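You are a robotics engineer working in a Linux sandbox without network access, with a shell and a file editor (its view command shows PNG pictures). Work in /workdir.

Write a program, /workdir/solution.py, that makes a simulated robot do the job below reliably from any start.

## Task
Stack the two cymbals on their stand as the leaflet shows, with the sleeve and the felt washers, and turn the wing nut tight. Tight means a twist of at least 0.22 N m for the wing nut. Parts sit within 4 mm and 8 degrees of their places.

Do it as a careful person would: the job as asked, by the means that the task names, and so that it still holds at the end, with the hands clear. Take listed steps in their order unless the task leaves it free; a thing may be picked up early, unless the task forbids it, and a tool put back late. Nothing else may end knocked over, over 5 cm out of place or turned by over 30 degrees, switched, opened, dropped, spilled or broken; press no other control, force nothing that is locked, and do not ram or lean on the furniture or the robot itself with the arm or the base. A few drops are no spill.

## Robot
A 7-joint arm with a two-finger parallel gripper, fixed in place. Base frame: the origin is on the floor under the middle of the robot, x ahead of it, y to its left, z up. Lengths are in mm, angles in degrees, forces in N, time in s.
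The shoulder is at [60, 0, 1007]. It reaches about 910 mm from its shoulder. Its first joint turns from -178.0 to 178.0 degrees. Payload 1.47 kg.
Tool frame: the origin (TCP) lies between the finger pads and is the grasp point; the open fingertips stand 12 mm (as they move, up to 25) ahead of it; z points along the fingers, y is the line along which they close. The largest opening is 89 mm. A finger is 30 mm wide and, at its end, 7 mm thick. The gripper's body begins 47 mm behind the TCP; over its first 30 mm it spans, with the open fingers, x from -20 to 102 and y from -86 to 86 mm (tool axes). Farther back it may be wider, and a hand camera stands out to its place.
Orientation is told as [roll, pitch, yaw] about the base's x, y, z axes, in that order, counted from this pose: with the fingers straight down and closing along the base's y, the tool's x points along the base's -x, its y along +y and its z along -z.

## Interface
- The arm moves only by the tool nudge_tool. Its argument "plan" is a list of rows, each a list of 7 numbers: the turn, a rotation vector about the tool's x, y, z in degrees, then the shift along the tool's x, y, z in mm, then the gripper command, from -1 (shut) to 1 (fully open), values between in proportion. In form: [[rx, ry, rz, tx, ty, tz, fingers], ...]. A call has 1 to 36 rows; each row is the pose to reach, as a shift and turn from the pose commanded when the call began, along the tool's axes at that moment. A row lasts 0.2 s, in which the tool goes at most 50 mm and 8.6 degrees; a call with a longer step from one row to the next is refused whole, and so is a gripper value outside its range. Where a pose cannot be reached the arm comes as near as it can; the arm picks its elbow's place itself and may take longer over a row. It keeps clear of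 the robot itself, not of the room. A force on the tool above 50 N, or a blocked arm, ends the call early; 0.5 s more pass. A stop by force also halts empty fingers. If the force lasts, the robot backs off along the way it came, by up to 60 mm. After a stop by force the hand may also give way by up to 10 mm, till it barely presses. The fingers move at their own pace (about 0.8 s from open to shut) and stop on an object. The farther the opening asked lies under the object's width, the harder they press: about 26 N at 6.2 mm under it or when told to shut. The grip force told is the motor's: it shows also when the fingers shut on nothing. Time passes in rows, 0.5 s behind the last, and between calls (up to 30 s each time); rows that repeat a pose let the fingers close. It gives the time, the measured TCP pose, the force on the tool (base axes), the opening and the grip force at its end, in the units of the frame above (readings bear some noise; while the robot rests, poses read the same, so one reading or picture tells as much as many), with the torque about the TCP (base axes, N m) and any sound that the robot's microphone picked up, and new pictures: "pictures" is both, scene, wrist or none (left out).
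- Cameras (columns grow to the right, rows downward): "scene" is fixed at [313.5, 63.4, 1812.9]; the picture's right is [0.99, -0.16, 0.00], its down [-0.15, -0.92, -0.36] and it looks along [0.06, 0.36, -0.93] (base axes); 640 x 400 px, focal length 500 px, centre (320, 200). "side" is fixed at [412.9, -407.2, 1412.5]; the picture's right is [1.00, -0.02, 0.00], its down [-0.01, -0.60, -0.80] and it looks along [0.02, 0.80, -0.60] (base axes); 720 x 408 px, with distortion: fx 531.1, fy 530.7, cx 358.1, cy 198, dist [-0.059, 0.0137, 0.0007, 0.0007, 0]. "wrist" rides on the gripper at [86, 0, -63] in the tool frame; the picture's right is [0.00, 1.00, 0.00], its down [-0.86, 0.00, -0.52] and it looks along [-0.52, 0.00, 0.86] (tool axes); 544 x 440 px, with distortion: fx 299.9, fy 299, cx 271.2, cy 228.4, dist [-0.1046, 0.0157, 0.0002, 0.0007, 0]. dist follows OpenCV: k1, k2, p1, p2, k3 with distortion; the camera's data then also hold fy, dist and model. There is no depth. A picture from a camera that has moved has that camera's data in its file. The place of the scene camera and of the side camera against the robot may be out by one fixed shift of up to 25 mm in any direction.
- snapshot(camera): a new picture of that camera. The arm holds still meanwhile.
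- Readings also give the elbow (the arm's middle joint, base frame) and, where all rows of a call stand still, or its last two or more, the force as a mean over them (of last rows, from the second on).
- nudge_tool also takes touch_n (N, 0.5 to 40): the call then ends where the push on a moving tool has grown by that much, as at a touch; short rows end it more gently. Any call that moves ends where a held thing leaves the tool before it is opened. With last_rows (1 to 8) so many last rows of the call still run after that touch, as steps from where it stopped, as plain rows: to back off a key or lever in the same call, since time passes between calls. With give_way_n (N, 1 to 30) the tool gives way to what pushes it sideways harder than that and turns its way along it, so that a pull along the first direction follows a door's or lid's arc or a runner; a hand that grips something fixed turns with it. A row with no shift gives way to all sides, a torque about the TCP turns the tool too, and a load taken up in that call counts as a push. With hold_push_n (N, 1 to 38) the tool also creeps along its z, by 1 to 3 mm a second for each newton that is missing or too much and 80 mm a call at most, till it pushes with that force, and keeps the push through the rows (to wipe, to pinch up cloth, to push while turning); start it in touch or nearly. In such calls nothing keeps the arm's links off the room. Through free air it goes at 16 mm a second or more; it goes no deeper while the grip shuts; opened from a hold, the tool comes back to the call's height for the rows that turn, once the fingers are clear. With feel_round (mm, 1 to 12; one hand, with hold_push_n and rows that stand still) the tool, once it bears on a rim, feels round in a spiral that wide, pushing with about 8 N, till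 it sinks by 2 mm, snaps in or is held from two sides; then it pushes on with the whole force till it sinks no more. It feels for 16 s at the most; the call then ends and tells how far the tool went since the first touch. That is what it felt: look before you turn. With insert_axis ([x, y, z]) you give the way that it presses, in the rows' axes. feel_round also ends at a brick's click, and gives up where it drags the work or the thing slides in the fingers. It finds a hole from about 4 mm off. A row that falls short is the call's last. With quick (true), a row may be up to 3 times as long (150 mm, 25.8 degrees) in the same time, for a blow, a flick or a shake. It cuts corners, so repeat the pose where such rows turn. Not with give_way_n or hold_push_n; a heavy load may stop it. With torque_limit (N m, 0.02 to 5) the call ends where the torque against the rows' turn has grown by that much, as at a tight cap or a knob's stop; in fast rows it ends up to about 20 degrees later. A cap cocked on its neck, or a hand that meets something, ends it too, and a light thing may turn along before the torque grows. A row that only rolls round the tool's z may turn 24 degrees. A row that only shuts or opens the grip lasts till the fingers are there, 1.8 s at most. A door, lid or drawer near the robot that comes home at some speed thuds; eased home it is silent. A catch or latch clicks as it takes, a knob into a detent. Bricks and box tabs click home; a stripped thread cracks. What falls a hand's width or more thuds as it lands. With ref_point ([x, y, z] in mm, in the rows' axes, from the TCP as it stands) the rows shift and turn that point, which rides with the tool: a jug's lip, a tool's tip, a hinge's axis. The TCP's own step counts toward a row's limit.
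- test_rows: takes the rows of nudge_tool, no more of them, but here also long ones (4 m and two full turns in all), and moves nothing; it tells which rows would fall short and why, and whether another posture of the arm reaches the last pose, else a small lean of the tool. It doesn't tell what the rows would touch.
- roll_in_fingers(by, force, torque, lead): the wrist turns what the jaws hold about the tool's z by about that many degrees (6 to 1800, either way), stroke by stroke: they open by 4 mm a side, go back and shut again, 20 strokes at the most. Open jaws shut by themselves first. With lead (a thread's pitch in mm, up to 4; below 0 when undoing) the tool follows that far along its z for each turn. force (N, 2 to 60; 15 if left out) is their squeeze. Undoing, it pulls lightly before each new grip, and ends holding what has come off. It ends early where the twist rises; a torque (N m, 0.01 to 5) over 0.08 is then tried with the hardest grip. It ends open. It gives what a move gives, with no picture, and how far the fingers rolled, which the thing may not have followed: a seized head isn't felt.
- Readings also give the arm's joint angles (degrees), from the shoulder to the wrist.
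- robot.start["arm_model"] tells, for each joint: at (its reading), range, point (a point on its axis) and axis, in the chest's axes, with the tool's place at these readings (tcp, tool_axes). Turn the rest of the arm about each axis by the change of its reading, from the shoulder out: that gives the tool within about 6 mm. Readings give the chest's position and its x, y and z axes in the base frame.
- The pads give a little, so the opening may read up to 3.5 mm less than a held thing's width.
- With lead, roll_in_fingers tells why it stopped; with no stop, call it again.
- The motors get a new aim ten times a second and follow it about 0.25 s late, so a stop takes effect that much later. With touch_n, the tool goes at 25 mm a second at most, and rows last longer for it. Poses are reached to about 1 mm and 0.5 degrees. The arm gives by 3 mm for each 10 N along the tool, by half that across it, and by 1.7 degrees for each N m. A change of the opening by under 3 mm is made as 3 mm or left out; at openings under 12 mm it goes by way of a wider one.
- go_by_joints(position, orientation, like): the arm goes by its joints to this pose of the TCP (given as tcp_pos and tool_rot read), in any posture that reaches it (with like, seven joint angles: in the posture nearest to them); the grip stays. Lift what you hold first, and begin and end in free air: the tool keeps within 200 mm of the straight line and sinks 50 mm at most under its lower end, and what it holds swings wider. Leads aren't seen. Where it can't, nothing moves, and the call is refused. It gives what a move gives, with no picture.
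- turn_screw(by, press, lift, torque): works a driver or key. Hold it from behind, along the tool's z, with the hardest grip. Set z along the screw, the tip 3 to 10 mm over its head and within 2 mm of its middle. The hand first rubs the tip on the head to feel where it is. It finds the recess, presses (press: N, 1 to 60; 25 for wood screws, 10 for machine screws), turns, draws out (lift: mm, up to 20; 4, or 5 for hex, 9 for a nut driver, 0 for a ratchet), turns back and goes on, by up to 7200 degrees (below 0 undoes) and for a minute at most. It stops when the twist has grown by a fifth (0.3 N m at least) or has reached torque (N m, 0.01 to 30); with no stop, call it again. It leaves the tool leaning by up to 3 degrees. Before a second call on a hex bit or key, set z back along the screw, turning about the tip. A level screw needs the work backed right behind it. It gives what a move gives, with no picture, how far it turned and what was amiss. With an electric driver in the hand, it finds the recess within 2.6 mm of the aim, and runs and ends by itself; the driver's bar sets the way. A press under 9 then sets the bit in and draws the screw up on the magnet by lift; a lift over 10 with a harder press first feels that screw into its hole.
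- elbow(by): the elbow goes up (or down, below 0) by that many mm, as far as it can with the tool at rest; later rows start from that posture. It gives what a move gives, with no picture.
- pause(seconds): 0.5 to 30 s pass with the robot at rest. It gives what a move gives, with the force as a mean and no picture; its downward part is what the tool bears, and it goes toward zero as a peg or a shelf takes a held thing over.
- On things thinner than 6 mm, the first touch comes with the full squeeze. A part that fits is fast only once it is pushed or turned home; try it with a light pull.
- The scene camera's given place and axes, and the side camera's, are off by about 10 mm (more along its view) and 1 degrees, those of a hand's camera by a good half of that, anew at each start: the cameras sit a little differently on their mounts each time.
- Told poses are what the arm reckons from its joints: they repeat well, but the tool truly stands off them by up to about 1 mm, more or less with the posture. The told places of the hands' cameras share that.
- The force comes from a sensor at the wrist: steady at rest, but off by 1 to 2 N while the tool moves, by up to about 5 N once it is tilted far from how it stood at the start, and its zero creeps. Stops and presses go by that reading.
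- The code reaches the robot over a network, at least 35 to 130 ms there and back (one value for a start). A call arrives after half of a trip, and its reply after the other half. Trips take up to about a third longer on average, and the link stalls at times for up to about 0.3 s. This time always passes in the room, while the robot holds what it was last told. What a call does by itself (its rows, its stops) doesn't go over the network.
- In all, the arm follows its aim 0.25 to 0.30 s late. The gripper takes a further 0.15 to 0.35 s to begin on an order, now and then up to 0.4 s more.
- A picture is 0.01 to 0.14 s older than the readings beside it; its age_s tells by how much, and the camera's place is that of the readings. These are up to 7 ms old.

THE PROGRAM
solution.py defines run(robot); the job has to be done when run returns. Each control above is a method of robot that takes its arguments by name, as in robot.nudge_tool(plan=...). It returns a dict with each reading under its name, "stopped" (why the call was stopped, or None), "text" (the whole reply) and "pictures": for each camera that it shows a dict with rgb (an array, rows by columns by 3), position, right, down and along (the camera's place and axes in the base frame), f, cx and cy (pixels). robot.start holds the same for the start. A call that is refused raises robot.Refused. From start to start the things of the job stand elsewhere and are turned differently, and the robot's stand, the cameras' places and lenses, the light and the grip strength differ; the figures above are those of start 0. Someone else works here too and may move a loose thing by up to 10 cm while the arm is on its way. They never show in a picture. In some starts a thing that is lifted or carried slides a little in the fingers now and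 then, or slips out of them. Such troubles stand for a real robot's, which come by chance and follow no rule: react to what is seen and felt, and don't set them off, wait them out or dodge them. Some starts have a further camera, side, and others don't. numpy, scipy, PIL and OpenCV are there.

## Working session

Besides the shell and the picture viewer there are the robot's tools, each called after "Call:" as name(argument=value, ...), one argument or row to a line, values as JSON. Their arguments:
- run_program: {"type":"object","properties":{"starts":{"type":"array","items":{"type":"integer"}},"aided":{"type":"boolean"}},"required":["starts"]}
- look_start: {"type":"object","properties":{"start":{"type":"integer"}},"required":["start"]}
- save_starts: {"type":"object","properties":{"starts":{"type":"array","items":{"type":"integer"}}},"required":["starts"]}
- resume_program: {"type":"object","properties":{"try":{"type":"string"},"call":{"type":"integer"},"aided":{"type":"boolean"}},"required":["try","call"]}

Start 0 reads:
time_s: 0.0
tcp_pos: [161.3, 352.3, 1063.3]
tool_rot: [0.0, -0.2, 0.3]
contact_force: [0.0, 0.0, 0.0]
moment: [0.0, 0.0, 0.0]
gripper_width: 88.8
grasp_force: 0.0
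joint angles: [72.1, -21.9, 1.6, 122.8, 0.4, 79.1, -106.7]
elbow: [40.0, -57.0, 1297.9]
chest position: [-0.0, 0.1, 1007.0]
chest axes: [[1.0, 0.0004, 0.0], [-0.0004, 1.0, 0.0], [0.0, 0.0, 1.0]]
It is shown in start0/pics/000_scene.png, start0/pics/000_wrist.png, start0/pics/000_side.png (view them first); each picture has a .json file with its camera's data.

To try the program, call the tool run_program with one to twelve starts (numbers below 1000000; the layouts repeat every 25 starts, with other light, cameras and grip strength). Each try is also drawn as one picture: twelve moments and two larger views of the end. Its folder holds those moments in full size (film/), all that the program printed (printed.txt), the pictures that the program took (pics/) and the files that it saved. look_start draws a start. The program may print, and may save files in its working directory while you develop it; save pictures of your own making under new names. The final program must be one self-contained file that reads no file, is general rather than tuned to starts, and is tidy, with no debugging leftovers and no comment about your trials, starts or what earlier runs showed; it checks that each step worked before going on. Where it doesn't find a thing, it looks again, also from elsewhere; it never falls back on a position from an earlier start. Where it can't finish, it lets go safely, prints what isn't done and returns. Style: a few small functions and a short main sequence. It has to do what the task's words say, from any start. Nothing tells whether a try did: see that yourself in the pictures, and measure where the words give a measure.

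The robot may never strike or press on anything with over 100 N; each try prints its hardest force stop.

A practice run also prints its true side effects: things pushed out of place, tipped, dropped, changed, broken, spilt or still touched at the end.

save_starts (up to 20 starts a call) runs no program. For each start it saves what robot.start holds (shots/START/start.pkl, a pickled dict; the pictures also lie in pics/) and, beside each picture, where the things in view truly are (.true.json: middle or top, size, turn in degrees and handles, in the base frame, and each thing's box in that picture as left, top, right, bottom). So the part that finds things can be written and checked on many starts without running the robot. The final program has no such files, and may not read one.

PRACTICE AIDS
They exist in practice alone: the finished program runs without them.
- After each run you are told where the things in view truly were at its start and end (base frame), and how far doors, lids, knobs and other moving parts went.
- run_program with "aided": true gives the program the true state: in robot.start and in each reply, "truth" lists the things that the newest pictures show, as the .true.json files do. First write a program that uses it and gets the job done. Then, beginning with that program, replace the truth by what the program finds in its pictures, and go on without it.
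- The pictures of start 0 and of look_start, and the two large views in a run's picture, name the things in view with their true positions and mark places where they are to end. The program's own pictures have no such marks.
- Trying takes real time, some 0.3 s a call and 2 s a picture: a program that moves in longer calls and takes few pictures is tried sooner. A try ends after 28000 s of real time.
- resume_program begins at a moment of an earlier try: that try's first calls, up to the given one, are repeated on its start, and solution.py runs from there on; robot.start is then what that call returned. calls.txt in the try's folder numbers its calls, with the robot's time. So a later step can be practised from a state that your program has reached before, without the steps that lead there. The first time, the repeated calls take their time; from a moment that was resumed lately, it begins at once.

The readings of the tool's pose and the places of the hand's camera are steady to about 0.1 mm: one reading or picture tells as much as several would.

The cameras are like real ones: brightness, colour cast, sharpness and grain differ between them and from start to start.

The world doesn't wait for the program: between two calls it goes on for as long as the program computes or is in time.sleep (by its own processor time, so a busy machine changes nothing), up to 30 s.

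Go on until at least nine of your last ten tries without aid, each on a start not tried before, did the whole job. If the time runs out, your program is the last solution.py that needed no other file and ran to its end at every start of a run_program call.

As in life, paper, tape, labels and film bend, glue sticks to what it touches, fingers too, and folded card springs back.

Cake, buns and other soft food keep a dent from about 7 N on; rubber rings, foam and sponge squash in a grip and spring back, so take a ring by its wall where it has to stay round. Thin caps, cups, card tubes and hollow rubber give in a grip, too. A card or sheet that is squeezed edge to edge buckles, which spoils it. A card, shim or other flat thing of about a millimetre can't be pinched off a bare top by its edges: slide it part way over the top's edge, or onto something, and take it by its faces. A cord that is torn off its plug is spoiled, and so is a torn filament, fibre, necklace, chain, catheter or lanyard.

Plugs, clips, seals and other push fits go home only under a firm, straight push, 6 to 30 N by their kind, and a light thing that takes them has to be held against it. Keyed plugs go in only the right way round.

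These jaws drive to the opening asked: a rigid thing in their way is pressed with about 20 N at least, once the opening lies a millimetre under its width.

```bash
cd /workdir; ls -laR . | head -50; for f in start0/pics/*.json; do echo $f; cat $f; echo; done; nproc; python3 -c "import sys, cv2, scipy, numpy; print(sys.version, cv2.__version__, scipy.__version__, numpy.__version__)"
```

```text
.:
total 16
drwxr-xr-x  4 agent agent 4096 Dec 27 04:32 .
drwxr-xr-x 22 root  root  4096 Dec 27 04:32 ..
drwxr-xr-x  2 agent agent 4096 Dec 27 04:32 pics
drwxr-xr-x  3 agent agent 4096 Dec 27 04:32 start0

./pics:
total 8
drwxr-xr-x 2 agent agent 4096 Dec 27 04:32 .
drwxr-xr-x 4 agent agent 4096 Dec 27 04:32 ..

./start0:
total 12
drwxr-xr-x 3 agent agent 4096 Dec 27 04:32 .
drwxr-xr-x 4 agent agent 4096 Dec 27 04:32 ..
drwxr-xr-x 2 agent agent 4096 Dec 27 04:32 pics

./start0/pics:
total 1180
drwxr-xr-x 2 agent agent   4096 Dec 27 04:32 .
drwxr-xr-x 3 agent agent   4096 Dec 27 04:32 ..
-rw-r--r-- 1 agent agent    194 Jan  1  1970 000_scene.json
-rw-r--r-- 1 agent agent 418454 Jan  1  1970 000_scene.png
-rw-r--r-- 1 agent agent    272 Jan  1  1970 000_side.json
-rw-r--r-- 1 agent agent 459873 Jan  1  1970 000_side.png
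-rw-r--r-- 1 agent agent    266 Jan  1  1970 000_wrist.json
-rw-r--r-- 1 agent agent 302947 Jan  1  1970 000_wrist.png
start0/pics/000_scene.json
{"position": [313.5, 63.4, 1812.9], "right": [0.9874, -0.1583, 0.0], "down": [-0.1474, -0.9197, -0.364], "along": [0.0576, 0.3594, -0.9314], "f": 500.2, "cx": 320.0, "cy": 200.0, "age_s": 0.067}
start0/pics/000_side.json
{"position": [412.9, -407.2, 1412.5], "right": [0.9998, -0.0199, 0.0], "down": [-0.012, -0.6019, -0.7985], "along": [0.0159, 0.7983, -0.602], "f": 531.1, "cx": 358.1, "cy": 198.0, "fy": 530.7, "dist": [-0.059, 0.0137, 0.0007, 0.0007, 0], "model": "radial", "age_s": 0.075}
start0/pics/000_wrist.json
{"position": [75.4, 351.8, 1126.3], "right": [-0.005, 1.0, -0.0009], "down": [0.8542, 0.0048, 0.52], "along": [0.52, 0.0018, -0.8542], "f": 299.9, "cx": 271.2, "cy": 228.4, "fy": 299.0, "dist": [-0.1046, 0.0157, 0.0002, 0.0007, 0], "model": "radial", "age_s": 0.077}
2
3.13.15 (main, Aug  5 2026, 12:25:43) [GCC 15.3.0] 4.12.0 1.16.1 2.3.5
```

View /workdir/start0/pics/000_scene.png

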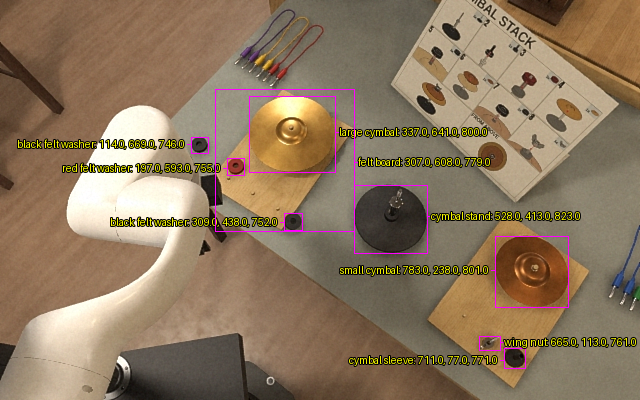

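View /workdir/start0/pics/000_wrist.png

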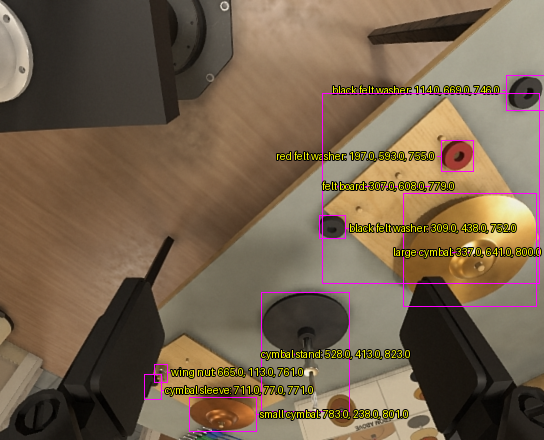

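View /workdir/start0/pics/000_side.png

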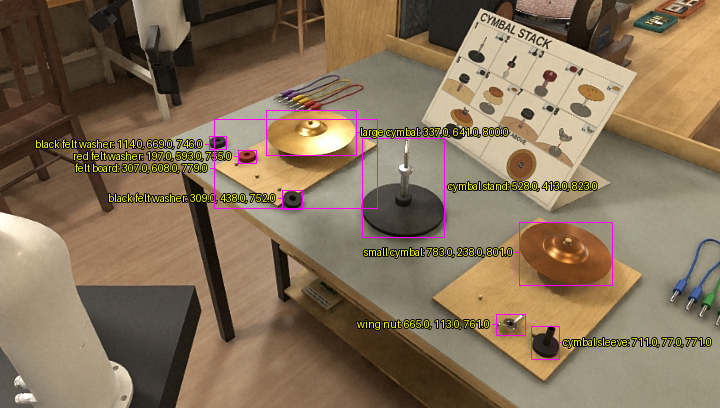

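Call:
save_starts(
  starts=[0,1,2,3,4,5,6,7,8,9,10,11,12,13,14,15,16,17,18,19],
)

```text
shots/0: start.pkl, pics/000_scene.true.json, pics/000_wrist.true.json, pics/000_side.true.json
shots/1: start.pkl, pics/000_scene.true.json, pics/000_wrist.true.json, pics/000_side.true.json
shots/2: start.pkl, pics/000_scene.true.json, pics/000_wrist.true.json, pics/000_side.true.json
shots/3: start.pkl, pics/000_scene.true.json, pics/000_wrist.true.json, pics/000_side.true.json
shots/4: start.pkl, pics/000_scene.true.json, pics/000_wrist.true.json, pics/000_side.true.json
shots/5: start.pkl, pics/000_scene.true.json, pics/000_wrist.true.json, pics/000_side.true.json
shots/6: start.pkl, pics/000_scene.true.json, pics/000_wrist.true.json, pics/000_side.true.json
shots/7: start.pkl, pics/000_scene.true.json, pics/000_wrist.true.json, pics/000_side.true.json
shots/8: start.pkl, pics/000_scene.true.json, pics/000_wrist.true.json, pics/000_side.true.json
shots/9: start.pkl, pics/000_scene.true.json, pics/000_wrist.true.json, pics/000_side.true.json
shots/10: start.pkl, pics/000_scene.true.json, pics/000_wrist.true.json, pics/000_side.true.json
shots/11: start.pkl, pics/000_scene.true.json, pics/000_wrist.true.json, pics/000_side.true.json
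shots/12: start.pkl, pics/000_scene.true.json, pics/000_wrist.true.json, pics/000_side.true.json
shots/13: start.pkl, pics/000_scene.true.json, pics/000_wrist.true.json, pics/000_side.true.json
shots/14: start.pkl, pics/000_scene.true.json, pics/000_wrist.true.json, pics/000_side.true.json
shots/15: start.pkl, pics/000_scene.true.json, pics/000_wrist.true.json, pics/000_side.true.json
shots/16: start.pkl, pics/000_scene.true.json, pics/000_wrist.true.json, pics/000_side.true.json
shots/17: start.pkl, pics/000_scene.true.json, pics/000_wrist.true.json, pics/000_side.true.json
shots/18: start.pkl, pics/000_scene.true.json, pics/000_wrist.true.json, pics/000_side.true.json
shots/19: start.pkl, pics/000_scene.true.json, pics/000_wrist.true.json, pics/000_side.true.json
```

Call:
look_start(
  start=1,
)

```text
time_s: 0.0
tcp_pos: [393.8, 243.0, 1059.9]
tool_rot: [0.0, 0.0, 0.0]
contact_force: [0.0, 0.0, 0.0]
moment: [0.0, 0.0, 0.0]
gripper_width: 88.8
grasp_force: 0.1
joint angles: [45.7, -13.1, -8.5, 115.3, -2.0, 77.6, -142.2]
elbow: [54.9, -17.2, 1304.1]
chest position: [-0.1, -0.1, 1007.0]
chest axes: [[1.0, 0.0004, 0.0], [-0.0004, 1.0, 0.0], [0.0, 0.0, 1.0]]
pictures: runs/002_start1/pics/000_scene.png, runs/002_start1/pics/000_wrist.png, runs/002_start1/pics/000_side.png
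```

Call:
save_starts(
  starts=[20,21,22,23,24,25,26,27,28,29,30,31,32,33,34,35,36,37,38,39],
)

```text
shots/20: start.pkl, pics/000_scene.true.json, pics/000_wrist.true.json, pics/000_side.true.json
shots/21: start.pkl, pics/000_scene.true.json, pics/000_wrist.true.json, pics/000_side.true.json
shots/22: start.pkl, pics/000_scene.true.json, pics/000_wrist.true.json, pics/000_side.true.json
shots/23: start.pkl, pics/000_scene.true.json, pics/000_wrist.true.json, pics/000_side.true.json
shots/24: start.pkl, pics/000_scene.true.json, pics/000_wrist.true.json, pics/000_side.true.json
shots/25: start.pkl, pics/000_scene.true.json, pics/000_wrist.true.json, pics/000_side.true.json
shots/26: start.pkl, pics/000_scene.true.json, pics/000_wrist.true.json, pics/000_side.true.json
shots/27: start.pkl, pics/000_scene.true.json, pics/000_wrist.true.json, pics/000_side.true.json
shots/28: start.pkl, pics/000_scene.true.json, pics/000_wrist.true.json, pics/000_side.true.json
shots/29: start.pkl, pics/000_scene.true.json, pics/000_wrist.true.json, pics/000_side.true.json
shots/30: start.pkl, pics/000_scene.true.json, pics/000_wrist.true.json, pics/000_side.true.json
shots/31: start.pkl, pics/000_scene.true.json, pics/000_wrist.true.json, pics/000_side.true.json
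shots/32: start.pkl, pics/000_scene.true.json, pics/000_wrist.true.json, pics/000_side.true.json
shots/33: start.pkl, pics/000_scene.true.json, pics/000_wrist.true.json, pics/000_side.true.json
shots/34: start.pkl, pics/000_scene.true.json, pics/000_wrist.true.json, pics/000_side.true.json
shots/35: start.pkl, pics/000_scene.true.json, pics/000_wrist.true.json, pics/000_side.true.json
shots/36: start.pkl, pics/000_scene.true.json, pics/000_wrist.true.json, pics/000_side.true.json
shots/37: start.pkl, pics/000_scene.true.json, pics/000_wrist.true.json, pics/000_side.true.json
shots/38: start.pkl, pics/000_scene.true.json, pics/000_wrist.true.json, pics/000_side.true.json
shots/39: start.pkl, pics/000_scene.true.json, pics/000_wrist.true.json, pics/000_side.true.json
```

```bash
cd /workdir; ls -R shots/0 runs; cat shots/0/pics/000_scene.true.json; echo; python3 -c "
import pickle
s=pickle.load(open('shots/0/start.pkl','rb'))
for k,v in s.items():
    if k=='pictures':
        for c,p in v.items(): print(c,{a:(b if a!='rgb' else b.shape) for a,b in p.items()})
    else: print(k,repr(v))
"
```

```text
runs:
002_start1

runs/002_start1:
pics

runs/002_start1/pics:
000_scene.json
000_scene.png
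000_side.json
000_side.png
000_wrist.json
000_wrist.png

shots/0:
pics
start.pkl

shots/0/pics:
000_scene.json
000_scene.png
000_scene.true.json
000_side.json
000_side.png
000_side.true.json
000_wrist.json
000_wrist.png
000_wrist.true.json
{"time_s": 0.0, "things": [{"name": "cymbal stand", "centre": [528.0, 413.0, 823.0], "size": [163.0, 163.0, 167.0], "yaw": -41.0, "tilt": 0, "foot_top_z": [740.0, 907.0], "box": [354, 185, 427, 253]}, {"name": "cymbal sleeve", "centre": [711.0, 77.0, 771.0], "size": [38.0, 38.0, 44.0], "yaw": 22.0, "tilt": 0, "foot_top_z": [749.0, 793.0], "box": [504, 348, 525, 368]}, {"name": "red felt washer", "centre": [197.0, 593.0, 755.0], "size": [38.0, 38.0, 12.0], "yaw": 12.0, "tilt": 0, "foot_top_z": [749.0, 761.0], "box": [227, 158, 244, 175]}, {"name": "large cymbal", "centre": [337.0, 641.0, 800.0], "size": [200.0, 200.0, 22.0], "yaw": -42.0, "tilt": 0, "foot_top_z": [789.0, 811.0], "box": [249, 96, 335, 172]}, {"name": "black felt washer", "centre": [114.0, 669.0, 746.0], "size": [38.0, 38.0, 12.0], "yaw": 46.0, "tilt": 0, "foot_top_z": [740.0, 752.0], "box": [191, 137, 208, 153]}, {"name": "small cymbal", "centre": [783.0, 238.0, 801.0], "size": [150.0, 150.0, 19.0], "yaw": -49.0, "tilt": 0, "foot_top_z": [792.0, 811.0], "box": [495, 236, 568, 307]}, {"name": "black felt washer", "centre": [309.0, 438.0, 752.0], "size": [38.0, 38.0, 12.0], "yaw": -60.0, "tilt": 19, "foot_top_z": [738.0, 765.0], "box": [284, 213, 302, 230]}, {"name": "wing nut", "centre": [665.0, 113.0, 761.0], "size": [49.0, 21.0, 23.0], "yaw": 20.0, "tilt": 0, "foot_top_z": [749.0, 772.0], "box": [479, 336, 500, 350]}, {"name": "felt board", "centre": [307.0, 608.0, 779.0], "size": [210.0, 310.0, 79.0], "yaw": -42.0, "tilt": 0, "foot_top_z": [740.0, 819.0], "box": [215,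 89, 354, 231]}]}
stopped None
text 'time_s: 0.0\ntcp_pos: [161.3, 352.3, 1063.3]\ntool_rot: [0.0, -0.2, 0.3]\ncontact_force: [0.0, 0.0, 0.0]\nmoment: [0.0, 0.0, 0.0]\ngripper_width: 88.8\ngrasp_force: 0.0\njoint angles: [72.1, -21.9, 1.6, 122.8, 0.4, 79.1, -106.7]\nelbow: [40.0, -57.0, 1297.9]\nchest position: [-0.0, 0.1, 1007.0]\nchest axes: [[1.0, 0.0004, 0.0], [-0.0004, 1.0, 0.0], [0.0, 0.0, 1.0]]'
time_s 0.0
tcp_pos [161.3, 352.3, 1063.3]
tool_rot [0.0, -0.2, 0.3]
contact_force [0.0, 0.0, 0.0]
moment [0.0, 0.0, 0.0]
gripper_width 88.8
grasp_force 0.0
joint angles [72.1, -21.9, 1.6, 122.8, 0.4, 79.1, -106.7]
elbow [40.0, -57.0, 1297.9]
chest position [-0.0, 0.1, 1007.0]
chest axes [[1.0, 0.0004, 0.0], [-0.0004, 1.0, 0.0], [0.0, 0.0, 1.0]]
scene {'position': array([ 313.5,   63.4, 1812.9]), 'right': array([ 0.9874, -0.1583,  0.    ]), 'down': array([-0.1474, -0.9197, -0.364 ]), 'along': array([ 0.0576,  0.3594, -0.9314]), 'f': 500.2, 'cx': 320.0, 'cy': 200.0, 'age_s': 0.067, 'rgb': (400, 640, 3)}
wrist {'position': array([  75.4,  351.8, 1126.3]), 'right': array([-5.e-03,  1.e+00, -9.e-04]), 'down': array([0.8542, 0.0048, 0.52  ]), 'along': array([ 0.52  ,  0.0018, -0.8542]), 'f': 299.9, 'cx': 271.2, 'cy': 228.4, 'fy': 299.0, 'dist': array([-0.1046,  0.0157,  0.0002,  0.0007,  0.    ]), 'model': 'radial', 'age_s': 0.077, 'rgb': (440, 544, 3)}
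side {'position': array([ 412.9, -407.2, 1412.5]), 'right': array([ 0.9998, -0.0199,  0.    ]), 'down': array([-0.012 , -0.6019, -0.7985]), 'along': array([ 0.0159,  0.7983, -0.602 ]), 'f': 531.1, 'cx': 358.1, 'cy': 198.0, 'fy': 530.7, 'dist': array([-0.059 ,  0.0137,  0.0007,  0.0007,  0.    ]), 'model': 'radial', 'age_s': 0.075, 'rgb': (408, 720, 3)}
arm_model {'at': [72.07, -21.9, 1.62, 122.76, 0.44, 79.12, -106.74], 'range': [[-175.0, 175.0], [-116.0, 118.0], [-175.0, 175.0], [-3.0, 181.0], [-175.0, 175.0], [-95.0, 178.0], [-175.0, 175.0]], 'point': [[60.0, 0.0, 0.0], [60.0, 0.0, 0.0], [26.4, -104.0, 271.9], [39.9, -57.2, 291.4], [139.1, 279.5, 303.0], [139.1, 279.5, 303.0], [160.9, 352.3, 206.0]], 'axis': [[0.0, 0.0, 1.0], [-0.9514, 0.3079, 0.0], [-0.1148, -0.3549, 0.9278], [-0.9591, 0.2828, -0.0106], [0.2796, 0.9414, -0.1885], [-0.9588, 0.2842, -0.0031], [0.003, -0.0006, -1.0]], 'slides': [False, False, False, False, False, False, False], 'tcp': [161.4, 352.2, 56.2], 'tool_axes': [[-1.0, -0.004, -0.003], [-0.004, 1.0, -0.0007], [0.003, -0.0006, -1.0]]}
```

View /workdir/runs/002_start1/pics/000_scene.png

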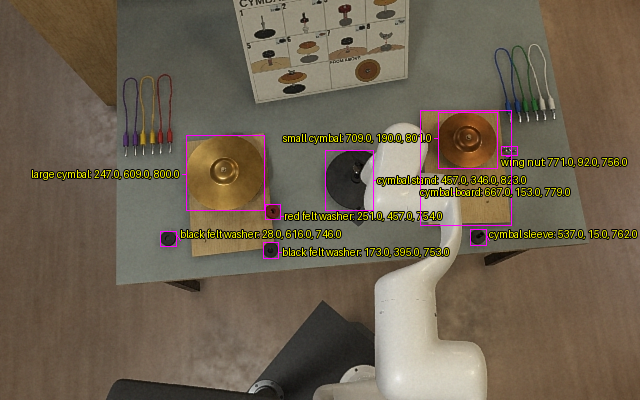

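```bash
cd /workdir; mkdir -p dev; cat > dev/mont.py <<'E'
import pickle,cv2,numpy as np,json,glob
def load(s): return pickle.load(open(f'shots/{s}/start.pkl','rb'))
for cam in ['scene','side']:
  for g in range(0,27,9):
    ims=[]
    for s in range(g,g+9):
        p=load(s)['pictures']
        im=cv2.resize(p[cam]['rgb'][:,:,::-1],(640,400)) if cam in p else np.zeros((400,640,3),np.uint8)
        im=im.copy(); cv2.putText(im,str(s),(5,25),0,0.8,(0,255,0),2); ims.append(im)
    cv2.imwrite(f'dev/m_{cam}_{g}.png',np.vstack([np.hstack(ims[i:i+3]) for i in (0,3,6)]))
for s in range(40):
    st=load(s)
    T={}
    for f in glob.glob(f'shots/{s}/pics/*.true.json'):
        for t in json.load(open(f))['things']:
            T[(t['name'],tuple(t['centre']))]=t
    print(s,st['tcp_pos'],list(st['pictures']),st['pictures']['scene']['position'],st['pictures']['scene']['f'], st['chest position'])
    if s<26:
      for k in sorted(T):
        t=T[k]; print('    ',t['name'],t['centre'],t['size'],t['yaw'],t['tilt'],t['foot_top_z'])
E
python3 dev/mont.py > dev/starts.txt; grep -v '^ ' dev/starts.txt; head -70 dev/starts.txt
```

```text
0 [161.3, 352.3, 1063.3] ['scene', 'wrist', 'side'] [ 313.5   63.4 1812.9] 500.2 [-0.0, 0.1, 1007.0]
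1 [393.8, 243.0, 1059.9] ['scene', 'wrist', 'side'] [ 100.3  148.3 2161.7] 549.5 [-0.1, -0.1, 1007.0]
2 [291.1, 214.0, 991.0] ['scene', 'wrist', 'side'] [ 587.2  152.  1775.2] 369.9 [-0.1, -0.1, 1006.8]
3 [336.2, 134.8, 1067.6] ['scene', 'wrist', 'side'] [ 527.  -109.1 1730.7] 424.9 [0.0, -0.2, 1007.2]
4 [83.0, 369.8, 997.1] ['scene', 'wrist', 'side'] [ 399.1   21.9 1788.1] 533.8 [0.1, -0.2, 1006.8]
5 [449.0, 112.9, 1026.9] ['scene', 'wrist', 'side'] [ 225.5  167.5 1811. ] 463.4 [-0.1, 0.0, 1006.9]
6 [398.9, 149.1, 1039.8] ['scene', 'wrist', 'side'] [ 206.9   65.7 2069.9] 549.5 [0.1, -0.0, 1007.1]
7 [-79.8, 496.7, 1067.8] ['scene', 'wrist', 'side'] [ 338.4   -6.1 1789.9] 450.6 [-0.0, 0.0, 1007.1]
8 [253.6, 283.3, 1012.4] ['scene', 'wrist', 'side'] [ 401.9  363.  1819.3] 422.8 [-0.1, -0.0, 1007.0]
9 [453.3, 94.0, 1015.6] ['scene', 'wrist', 'side'] [ 464.4  113.5 1791.2] 414.6 [0.2, 0.0, 1007.0]
10 [133.5, 368.7, 1069.8] ['scene', 'wrist', 'side'] [ 442.1 -260.8 2120.4] 549.5 [0.2, 0.0, 1006.9]
11 [357.5, 134.6, 1094.3] ['scene', 'wrist', 'side'] [ 154.7   27.5 2096.7] 549.5 [-0.1, -0.1, 1006.9]
12 [136.3, 512.5, 1020.4] ['scene', 'wrist', 'side'] [ 659.3  -25.  1793.5] 345.6 [0.1, 0.1, 1007.2]
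13 [415.7, 82.5, 1078.3] ['scene', 'wrist', 'side'] [ 159.8  457.6 1767.9] 363.0 [0.0, 0.2, 1007.3]
14 [-8.2, 422.1, 1054.0] ['scene', 'wrist', 'side'] [ 123.3  222.6 1797.7] 391.9 [-0.1, -0.1, 1006.9]
15 [194.0, 458.8, 1085.5] ['scene', 'wrist', 'side'] [ 366.7  170.9 1841.5] 519.8 [0.1, -0.2, 1007.2]
16 [117.3, 348.4, 1082.3] ['scene', 'wrist', 'side'] [ 205.5  262.  1754. ] 435.0 [-0.1, 0.0, 1007.0]
17 [148.3, 492.2, 1071.0] ['scene', 'wrist', 'side'] [ 205.7  -71.6 2139. ] 549.5 [0.0, -0.0, 1007.1]
18 [58.4, 530.5, 1055.5] ['scene', 'wrist', 'side'] [ 391.6   52.7 1858.2] 485.9 [0.0, -0.1, 1007.0]
19 [452.8, 95.1, 1004.2] ['scene', 'wrist', 'side'] [ 316.3  120.2 1817.5] 549.5 [-0.0, 0.1, 1006.8]
20 [398.9, 354.8, 1067.1] ['scene', 'wrist', 'side'] [ 333.6  -83.4 2089.3] 549.5 [-0.1, -0.0, 1006.9]
21 [25.1, 362.3, 1039.4] ['scene', 'wrist', 'side'] [ 158.4  424.9 1816.2] 318.4 [-0.1, -0.1, 1006.9]
22 [219.9, 476.4, 1012.8] ['scene', 'wrist', 'side'] [ 547.4  133.4 1772.8] 399.3 [-0.1, 0.0, 1006.9]
23 [375.9, 109.5, 1066.3] ['scene', 'wrist', 'side'] [ 229.1  -24.  2151.8] 549.5 [0.0, 0.0, 1006.8]
24 [461.4, 34.4, 1030.0] ['scene', 'wrist', 'side'] [ 294.6  110.2 1756.8] 435.7 [-0.1, 0.1, 1007.0]
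25 [-76.6, 417.3, 1060.7] ['scene', 'wrist', 'side'] [  60.5  441.7 1809.3] 340.0 [-0.1, 0.0, 1007.0]
26 [98.1, 466.2, 997.8] ['scene', 'wrist', 'side'] [ 380.4  484.3 1840.4] 468.4 [0.0, 0.0, 1006.8]
27 [429.9, 202.3, 1053.4] ['scene', 'wrist', 'side'] [ 434.   245.8 1775.4] 390.7 [-0.1, -0.0, 1006.8]
28 [442.7, 298.6, 1046.9] ['scene', 'wrist', 'side'] [ 365.2  296.  2134.8] 530.0 [-0.1, -0.0, 1006.9]
29 [91.9, 449.2, 1072.4] ['scene', 'wrist', 'side'] [ 402.9  -20.7 1776.3] 514.2 [-0.1, -0.0, 1006.8]
30 [370.5, 143.4, 1065.1] ['scene', 'wrist', 'side'] [ 320.1   93.5 1829.1] 515.3 [-0.1, -0.0, 1007.0]
31 [133.7, 389.5, 1019.8] ['scene', 'wrist', 'side'] [ 389.7  270.9 1778.9] 476.5 [-0.2, 0.1, 1007.0]
32 [359.3, 101.0, 1093.9] ['scene', 'wrist', 'side'] [ 216.1   54.  1757.1] 534.6 [-0.0, 0.2, 1007.0]
33 [-0.9, 533.0, 1051.6] ['scene', 'wrist', 'side'] [ 362.3  366.4 2202.1] 462.3 [0.1, -0.1, 1007.0]
34 [35.1, 470.9, 1046.5] ['scene', 'wrist', 'side'] [ 219.9 -137.3 2092.9] 549.5 [0.1, 0.2, 1006.8]
35 [228.4, 299.5, 1078.3] ['scene', 'wrist', 'side'] [ 223.4  -13.2 2162.8] 549.5 [0.1, -0.2, 1007.1]
36 [234.1, 330.5, 1041.7] ['scene', 'wrist', 'side'] [ 197.2   19.9 2103.3] 549.5 [0.1, -0.1, 1007.1]
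37 [401.9, -10.8, 1051.0] ['scene', 'wrist', 'side'] [ 392.6  107.6 1825. ] 491.5 [0.0, 0.1, 1006.9]
38 [-23.1, 445.0, 1029.8] ['scene', 'wrist', 'side'] [ 105.   313.6 2150.6] 549.5 [0.1, -0.1, 1007.1]
39 [409.6, 342.9, 1070.8] ['scene', 'wrist', 'side'] [ 151.9  213.1 1807.3] 381.5 [-0.0, 0.1, 1006.8]
0 [161.3, 352.3, 1063.3] ['scene', 'wrist', 'side'] [ 313.5   63.4 1812.9] 500.2 [-0.0, 0.1, 1007.0]
     black felt washer [114.0, 669.0, 746.0] [38.0, 38.0, 12.0] 46.0 0 [740.0, 752.0]
     black felt washer [309.0, 438.0, 752.0] [38.0, 38.0, 12.0] -60.0 19 [738.0, 765.0]
     cymbal sleeve [711.0, 77.0, 771.0] [38.0, 38.0, 44.0] 22.0 0 [749.0, 793.0]
     cymbal stand [528.0, 413.0, 823.0] [163.0, 163.0, 167.0] -41.0 0 [740.0, 907.0]
     felt board [307.0, 608.0, 779.0] [210.0, 310.0, 79.0] -42.0 0 [740.0, 819.0]
     large cymbal [337.0, 641.0, 800.0] [200.0, 200.0, 22.0] -42.0 0 [789.0, 811.0]
     red felt washer [197.0, 593.0, 755.0] [38.0, 38.0, 12.0] 12.0 0 [749.0, 761.0]
     small cymbal [783.0, 238.0, 801.0] [150.0, 150.0, 19.0] -49.0 0 [792.0, 811.0]
     wing nut [665.0, 113.0, 761.0] [49.0, 21.0, 23.0] 20.0 0 [749.0, 772.0]
1 [393.8, 243.0, 1059.9] ['scene', 'wrist', 'side'] [ 100.3  148.3 2161.7] 549.5 [-0.1, -0.1, 1007.0]
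     black felt washer [28.0, 616.0, 746.0] [38.0, 38.0, 12.0] -6.0 0 [740.0, 752.0]
     black felt washer [173.0, 395.0, 753.0] [38.0, 38.0, 12.0] -164.0 23 [737.0, 768.0]
     cymbal board [667.0, 153.0, 779.0] [210.0, 310.0, 79.0] -49.0 0 [740.0, 819.0]
     cymbal sleeve [537.0, 15.0, 762.0] [38.0, 38.0, 44.0] 131.0 0 [740.0, 784.0]
     cymbal stand [457.0, 346.0, 823.0] [163.0, 163.0, 167.0] -32.0 0 [740.0, 907.0]
     large cymbal [247.0, 609.0, 800.0] [200.0, 200.0, 22.0] -44.0 0 [789.0, 811.0]
     red felt washer [251.0, 457.0, 754.0] [38.0, 38.0, 12.0] -137.0 28 [739.0, 769.0]
     small cymbal [709.0, 190.0, 801.0] [150.0, 150.0, 19.0] -49.0 0 [792.0, 811.0]
     wing nut [771.0, 92.0, 756.0] [49.0, 21.0, 23.0] 128.0 37 [732.0, 780.0]
2 [291.1, 214.0, 991.0] ['scene', 'wrist', 'side'] [ 587.2  152.  1775.2] 369.9 [-0.1, -0.1, 1006.8]
     black felt washer [276.0, 552.0, 755.0] [38.0, 38.0, 12.0] -21.0 0 [749.0, 761.0]
     black felt washer [437.0, 433.0, 755.0] [38.0, 38.0, 12.0] 85.0 0 [749.0, 761.0]
     cymbal sleeve [662.0, 123.0, 768.0] [38.0, 38.0, 44.0] -32.0 26 [739.0, 797.0]
     cymbal stand [616.0, 321.0, 823.0] [163.0, 163.0, 167.0] -65.0 0 [740.0, 907.0]
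     felt board [407.0, 542.0, 779.0] [210.0, 310.0, 79.0] -50.0 0 [740.0, 819.0]
     large cymbal [442.0, 571.0, 800.0] [200.0, 200.0, 22.0] -50.0 0 [789.0, 811.0]
     red felt washer [375.0, 362.0, 752.0] [38.0, 38.0, 12.0] -131.0 18 [739.0, 764.0]
     small cymbal [838.0, 159.0, 801.0] [150.0, 150.0, 19.0] -38.0 0 [792.0, 811.0]
     wing nut [790.0, -31.0, 761.0] [49.0, 21.0, 23.0] 121.0 0 [749.0, 772.0]
3 [336.2, 134.8, 1067.6] ['scene', 'wrist', 'side'] [ 527.  -109.1 1730.7] 424.9 [0.0, -0.2, 1007.2]
     black felt washer [261.0, 427.0, 755.0] [38.0, 38.0, 12.0] 36.0 0 [749.0, 761.0]
     black felt washer [478.0, 447.0, 746.0] [38.0, 38.0, 12.0] 36.0 0 [740.0, 752.0]
     cymbal sleeve [706.0, -140.0, 768.0] [38.0, 38.0, 44.0] 108.0 23 [737.0, 798.0]
     cymbal stand [540.0, 243.0, 823.0] [163.0, 163.0, 167.0] -33.0 0 [740.0, 907.0]
     large cymbal [344.0, 521.0, 800.0] [200.0, 200.0, 22.0] -45.0 0 [789.0, 811.0]
     red felt washer [323.0, 300.0, 746.0] [38.0, 38.0, 12.0] -11.0 0 [740.0, 752.0]
     small cymbal [762.0, 87.0, 801.0] [150.0, 150.0, 19.0] -32.0 0 [792.0, 811.0]
     wing nut [632.0, -4.0, 761.0] [49.0, 21.0, 23.0] 8.0 0 [749.0, 772.0]
4 [83.0, 369.8, 997.1] ['scene', 'wrist', 'side'] [ 399.1   21.9 1788.1] 533.8 [0.1, -0.2, 1006.8]
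     black felt washer [205.0, 563.0, 746.0] [38.0, 38.0, 12.0] -39.0 0 [740.0, 752.0]
     black felt washer [240.0, 331.0, 755.0] [38.0, 38.0, 12.0] -81.0 0 [749.0, 761.0]
     cymbal sleeve [596.0, 67.0, 762.0] [38.0, 38.0, 44.0] 88.0 0 [740.0, 784.0]
     cymbal stand [553.0, 239.0, 823.0] [163.0, 163.0, 167.0] -29.0 0 [740.0, 907.0]
     felt board [324.0, 455.0, 779.0] [210.0, 310.0, 79.0] -43.0 0 [740.0, 819.0]
     large cymbal [355.0, 488.0, 800.0] [200.0, 200.0, 22.0] -43.0 0 [789.0, 811.0]
     red felt washer [135.0, 433.0, 751.0] [38.0, 38.0, 12.0] -98.0 15 [738.0, 763.0]
     small cymbal [794.0, 63.0, 801.0] [150.0, 150.0, 19.0] -46.0 0 [792.0, 811.0]
     wing nut [679.0, -13.0, 761.0] [49.0, 21.0, 23.0] -71.0 0 [749.0, 772.0]
5 [449.0, 112.9, 1026.9] ['scene', 'wrist', 'side'] [ 225.5  167.5 1811. ] 463.4 [-0.1, 0.0, 1006.9]
     black felt washer [260.0, 666.0, 746.0] [38.0, 38.0, 12.0] -164.0 0 [740.0, 752.0]
     black felt washer [323.0, 435.0, 755.0] [38.0, 38.0, 12.0] -150.0 0 [749.0, 761.0]
     cymbal sleeve [863.0, -110.0, 762.0] [38.0, 38.0, 44.0] 69.0 0 [740.0, 784.0]
     cymbal stand [620.0, 334.0, 823.0] [163.0, 163.0, 167.0] -34.0 0 [740.0, 907.0]
     large cymbal [420.0, 576.0, 800.0] [200.0, 200.0, 22.0] -45.0 0 [789.0, 811.0]
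     red felt washer [414.0, 380.0, 746.0] [38.0, 38.0, 12.0] -161.0 0 [740.0, 752.0]
     small cymbal [862.0, 156.0, 801.0] [150.0, 150.0, 19.0] -47.0 0 [792.0, 811.0]
     wing nut [746.0, 183.0, 761.0] [49.0, 21.0, 23.0] -75.0 0 [749.0, 772.0]
6 [398.9, 149.1, 1039.8] ['scene', 'wrist', 'side'] [ 206.9   65.7 2069.9] 549.5 [0.1, -0.0, 1007.1]
     black felt washer [158.0, 570.0, 755.0] [38.0, 38.0, 12.0] 113.0 0 [749.0, 761.0]
     black felt washer [400.0, 575.0, 746.0] [38.0, 38.0, 12.0] 112.0 0 [740.0, 752.0]
     cymbal board [703.0, 193.0, 779.0] [210.0, 310.0, 79.0] -41.0 0 [740.0, 819.0]
     cymbal sleeve [623.0, 162.0, 771.0] [38.0, 38.0, 44.0] 20.0 0 [749.0, 793.0]
     cymbal stand [530.0, 418.0, 823.0] [163.0, 163.0, 167.0] -33.0 0 [740.0, 907.0]
     large cymbal [294.0, 672.0, 800.0] [200.0, 200.0, 22.0] -43.0 0 [789.0, 811.0]
     red felt washer [271.0, 446.0, 746.0] [38.0, 38.0, 12.0] 27.0 0 [740.0, 752.0]
     small cymbal [739.0, 235.0, 801.0] [150.0, 150.0, 19.0] -41.0 0 [792.0, 811.0]
     wing nut [651.0, 329.0, 750.0] [49.0, 21.0, 23.0] -136.0 90 [732.0, 768.0]
7 [-79.8, 496.7, 1067.8] ['scene', 'wrist', 'side'] [ 338.4   -6.1 1789.9] 450.6 [-0.0, 0.0, 1007.1]
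     black felt washer [122.0, 639.0, 746.0] [38.0, 38.0, 12.0] 170.0 0 [740.0, 752.0]
```

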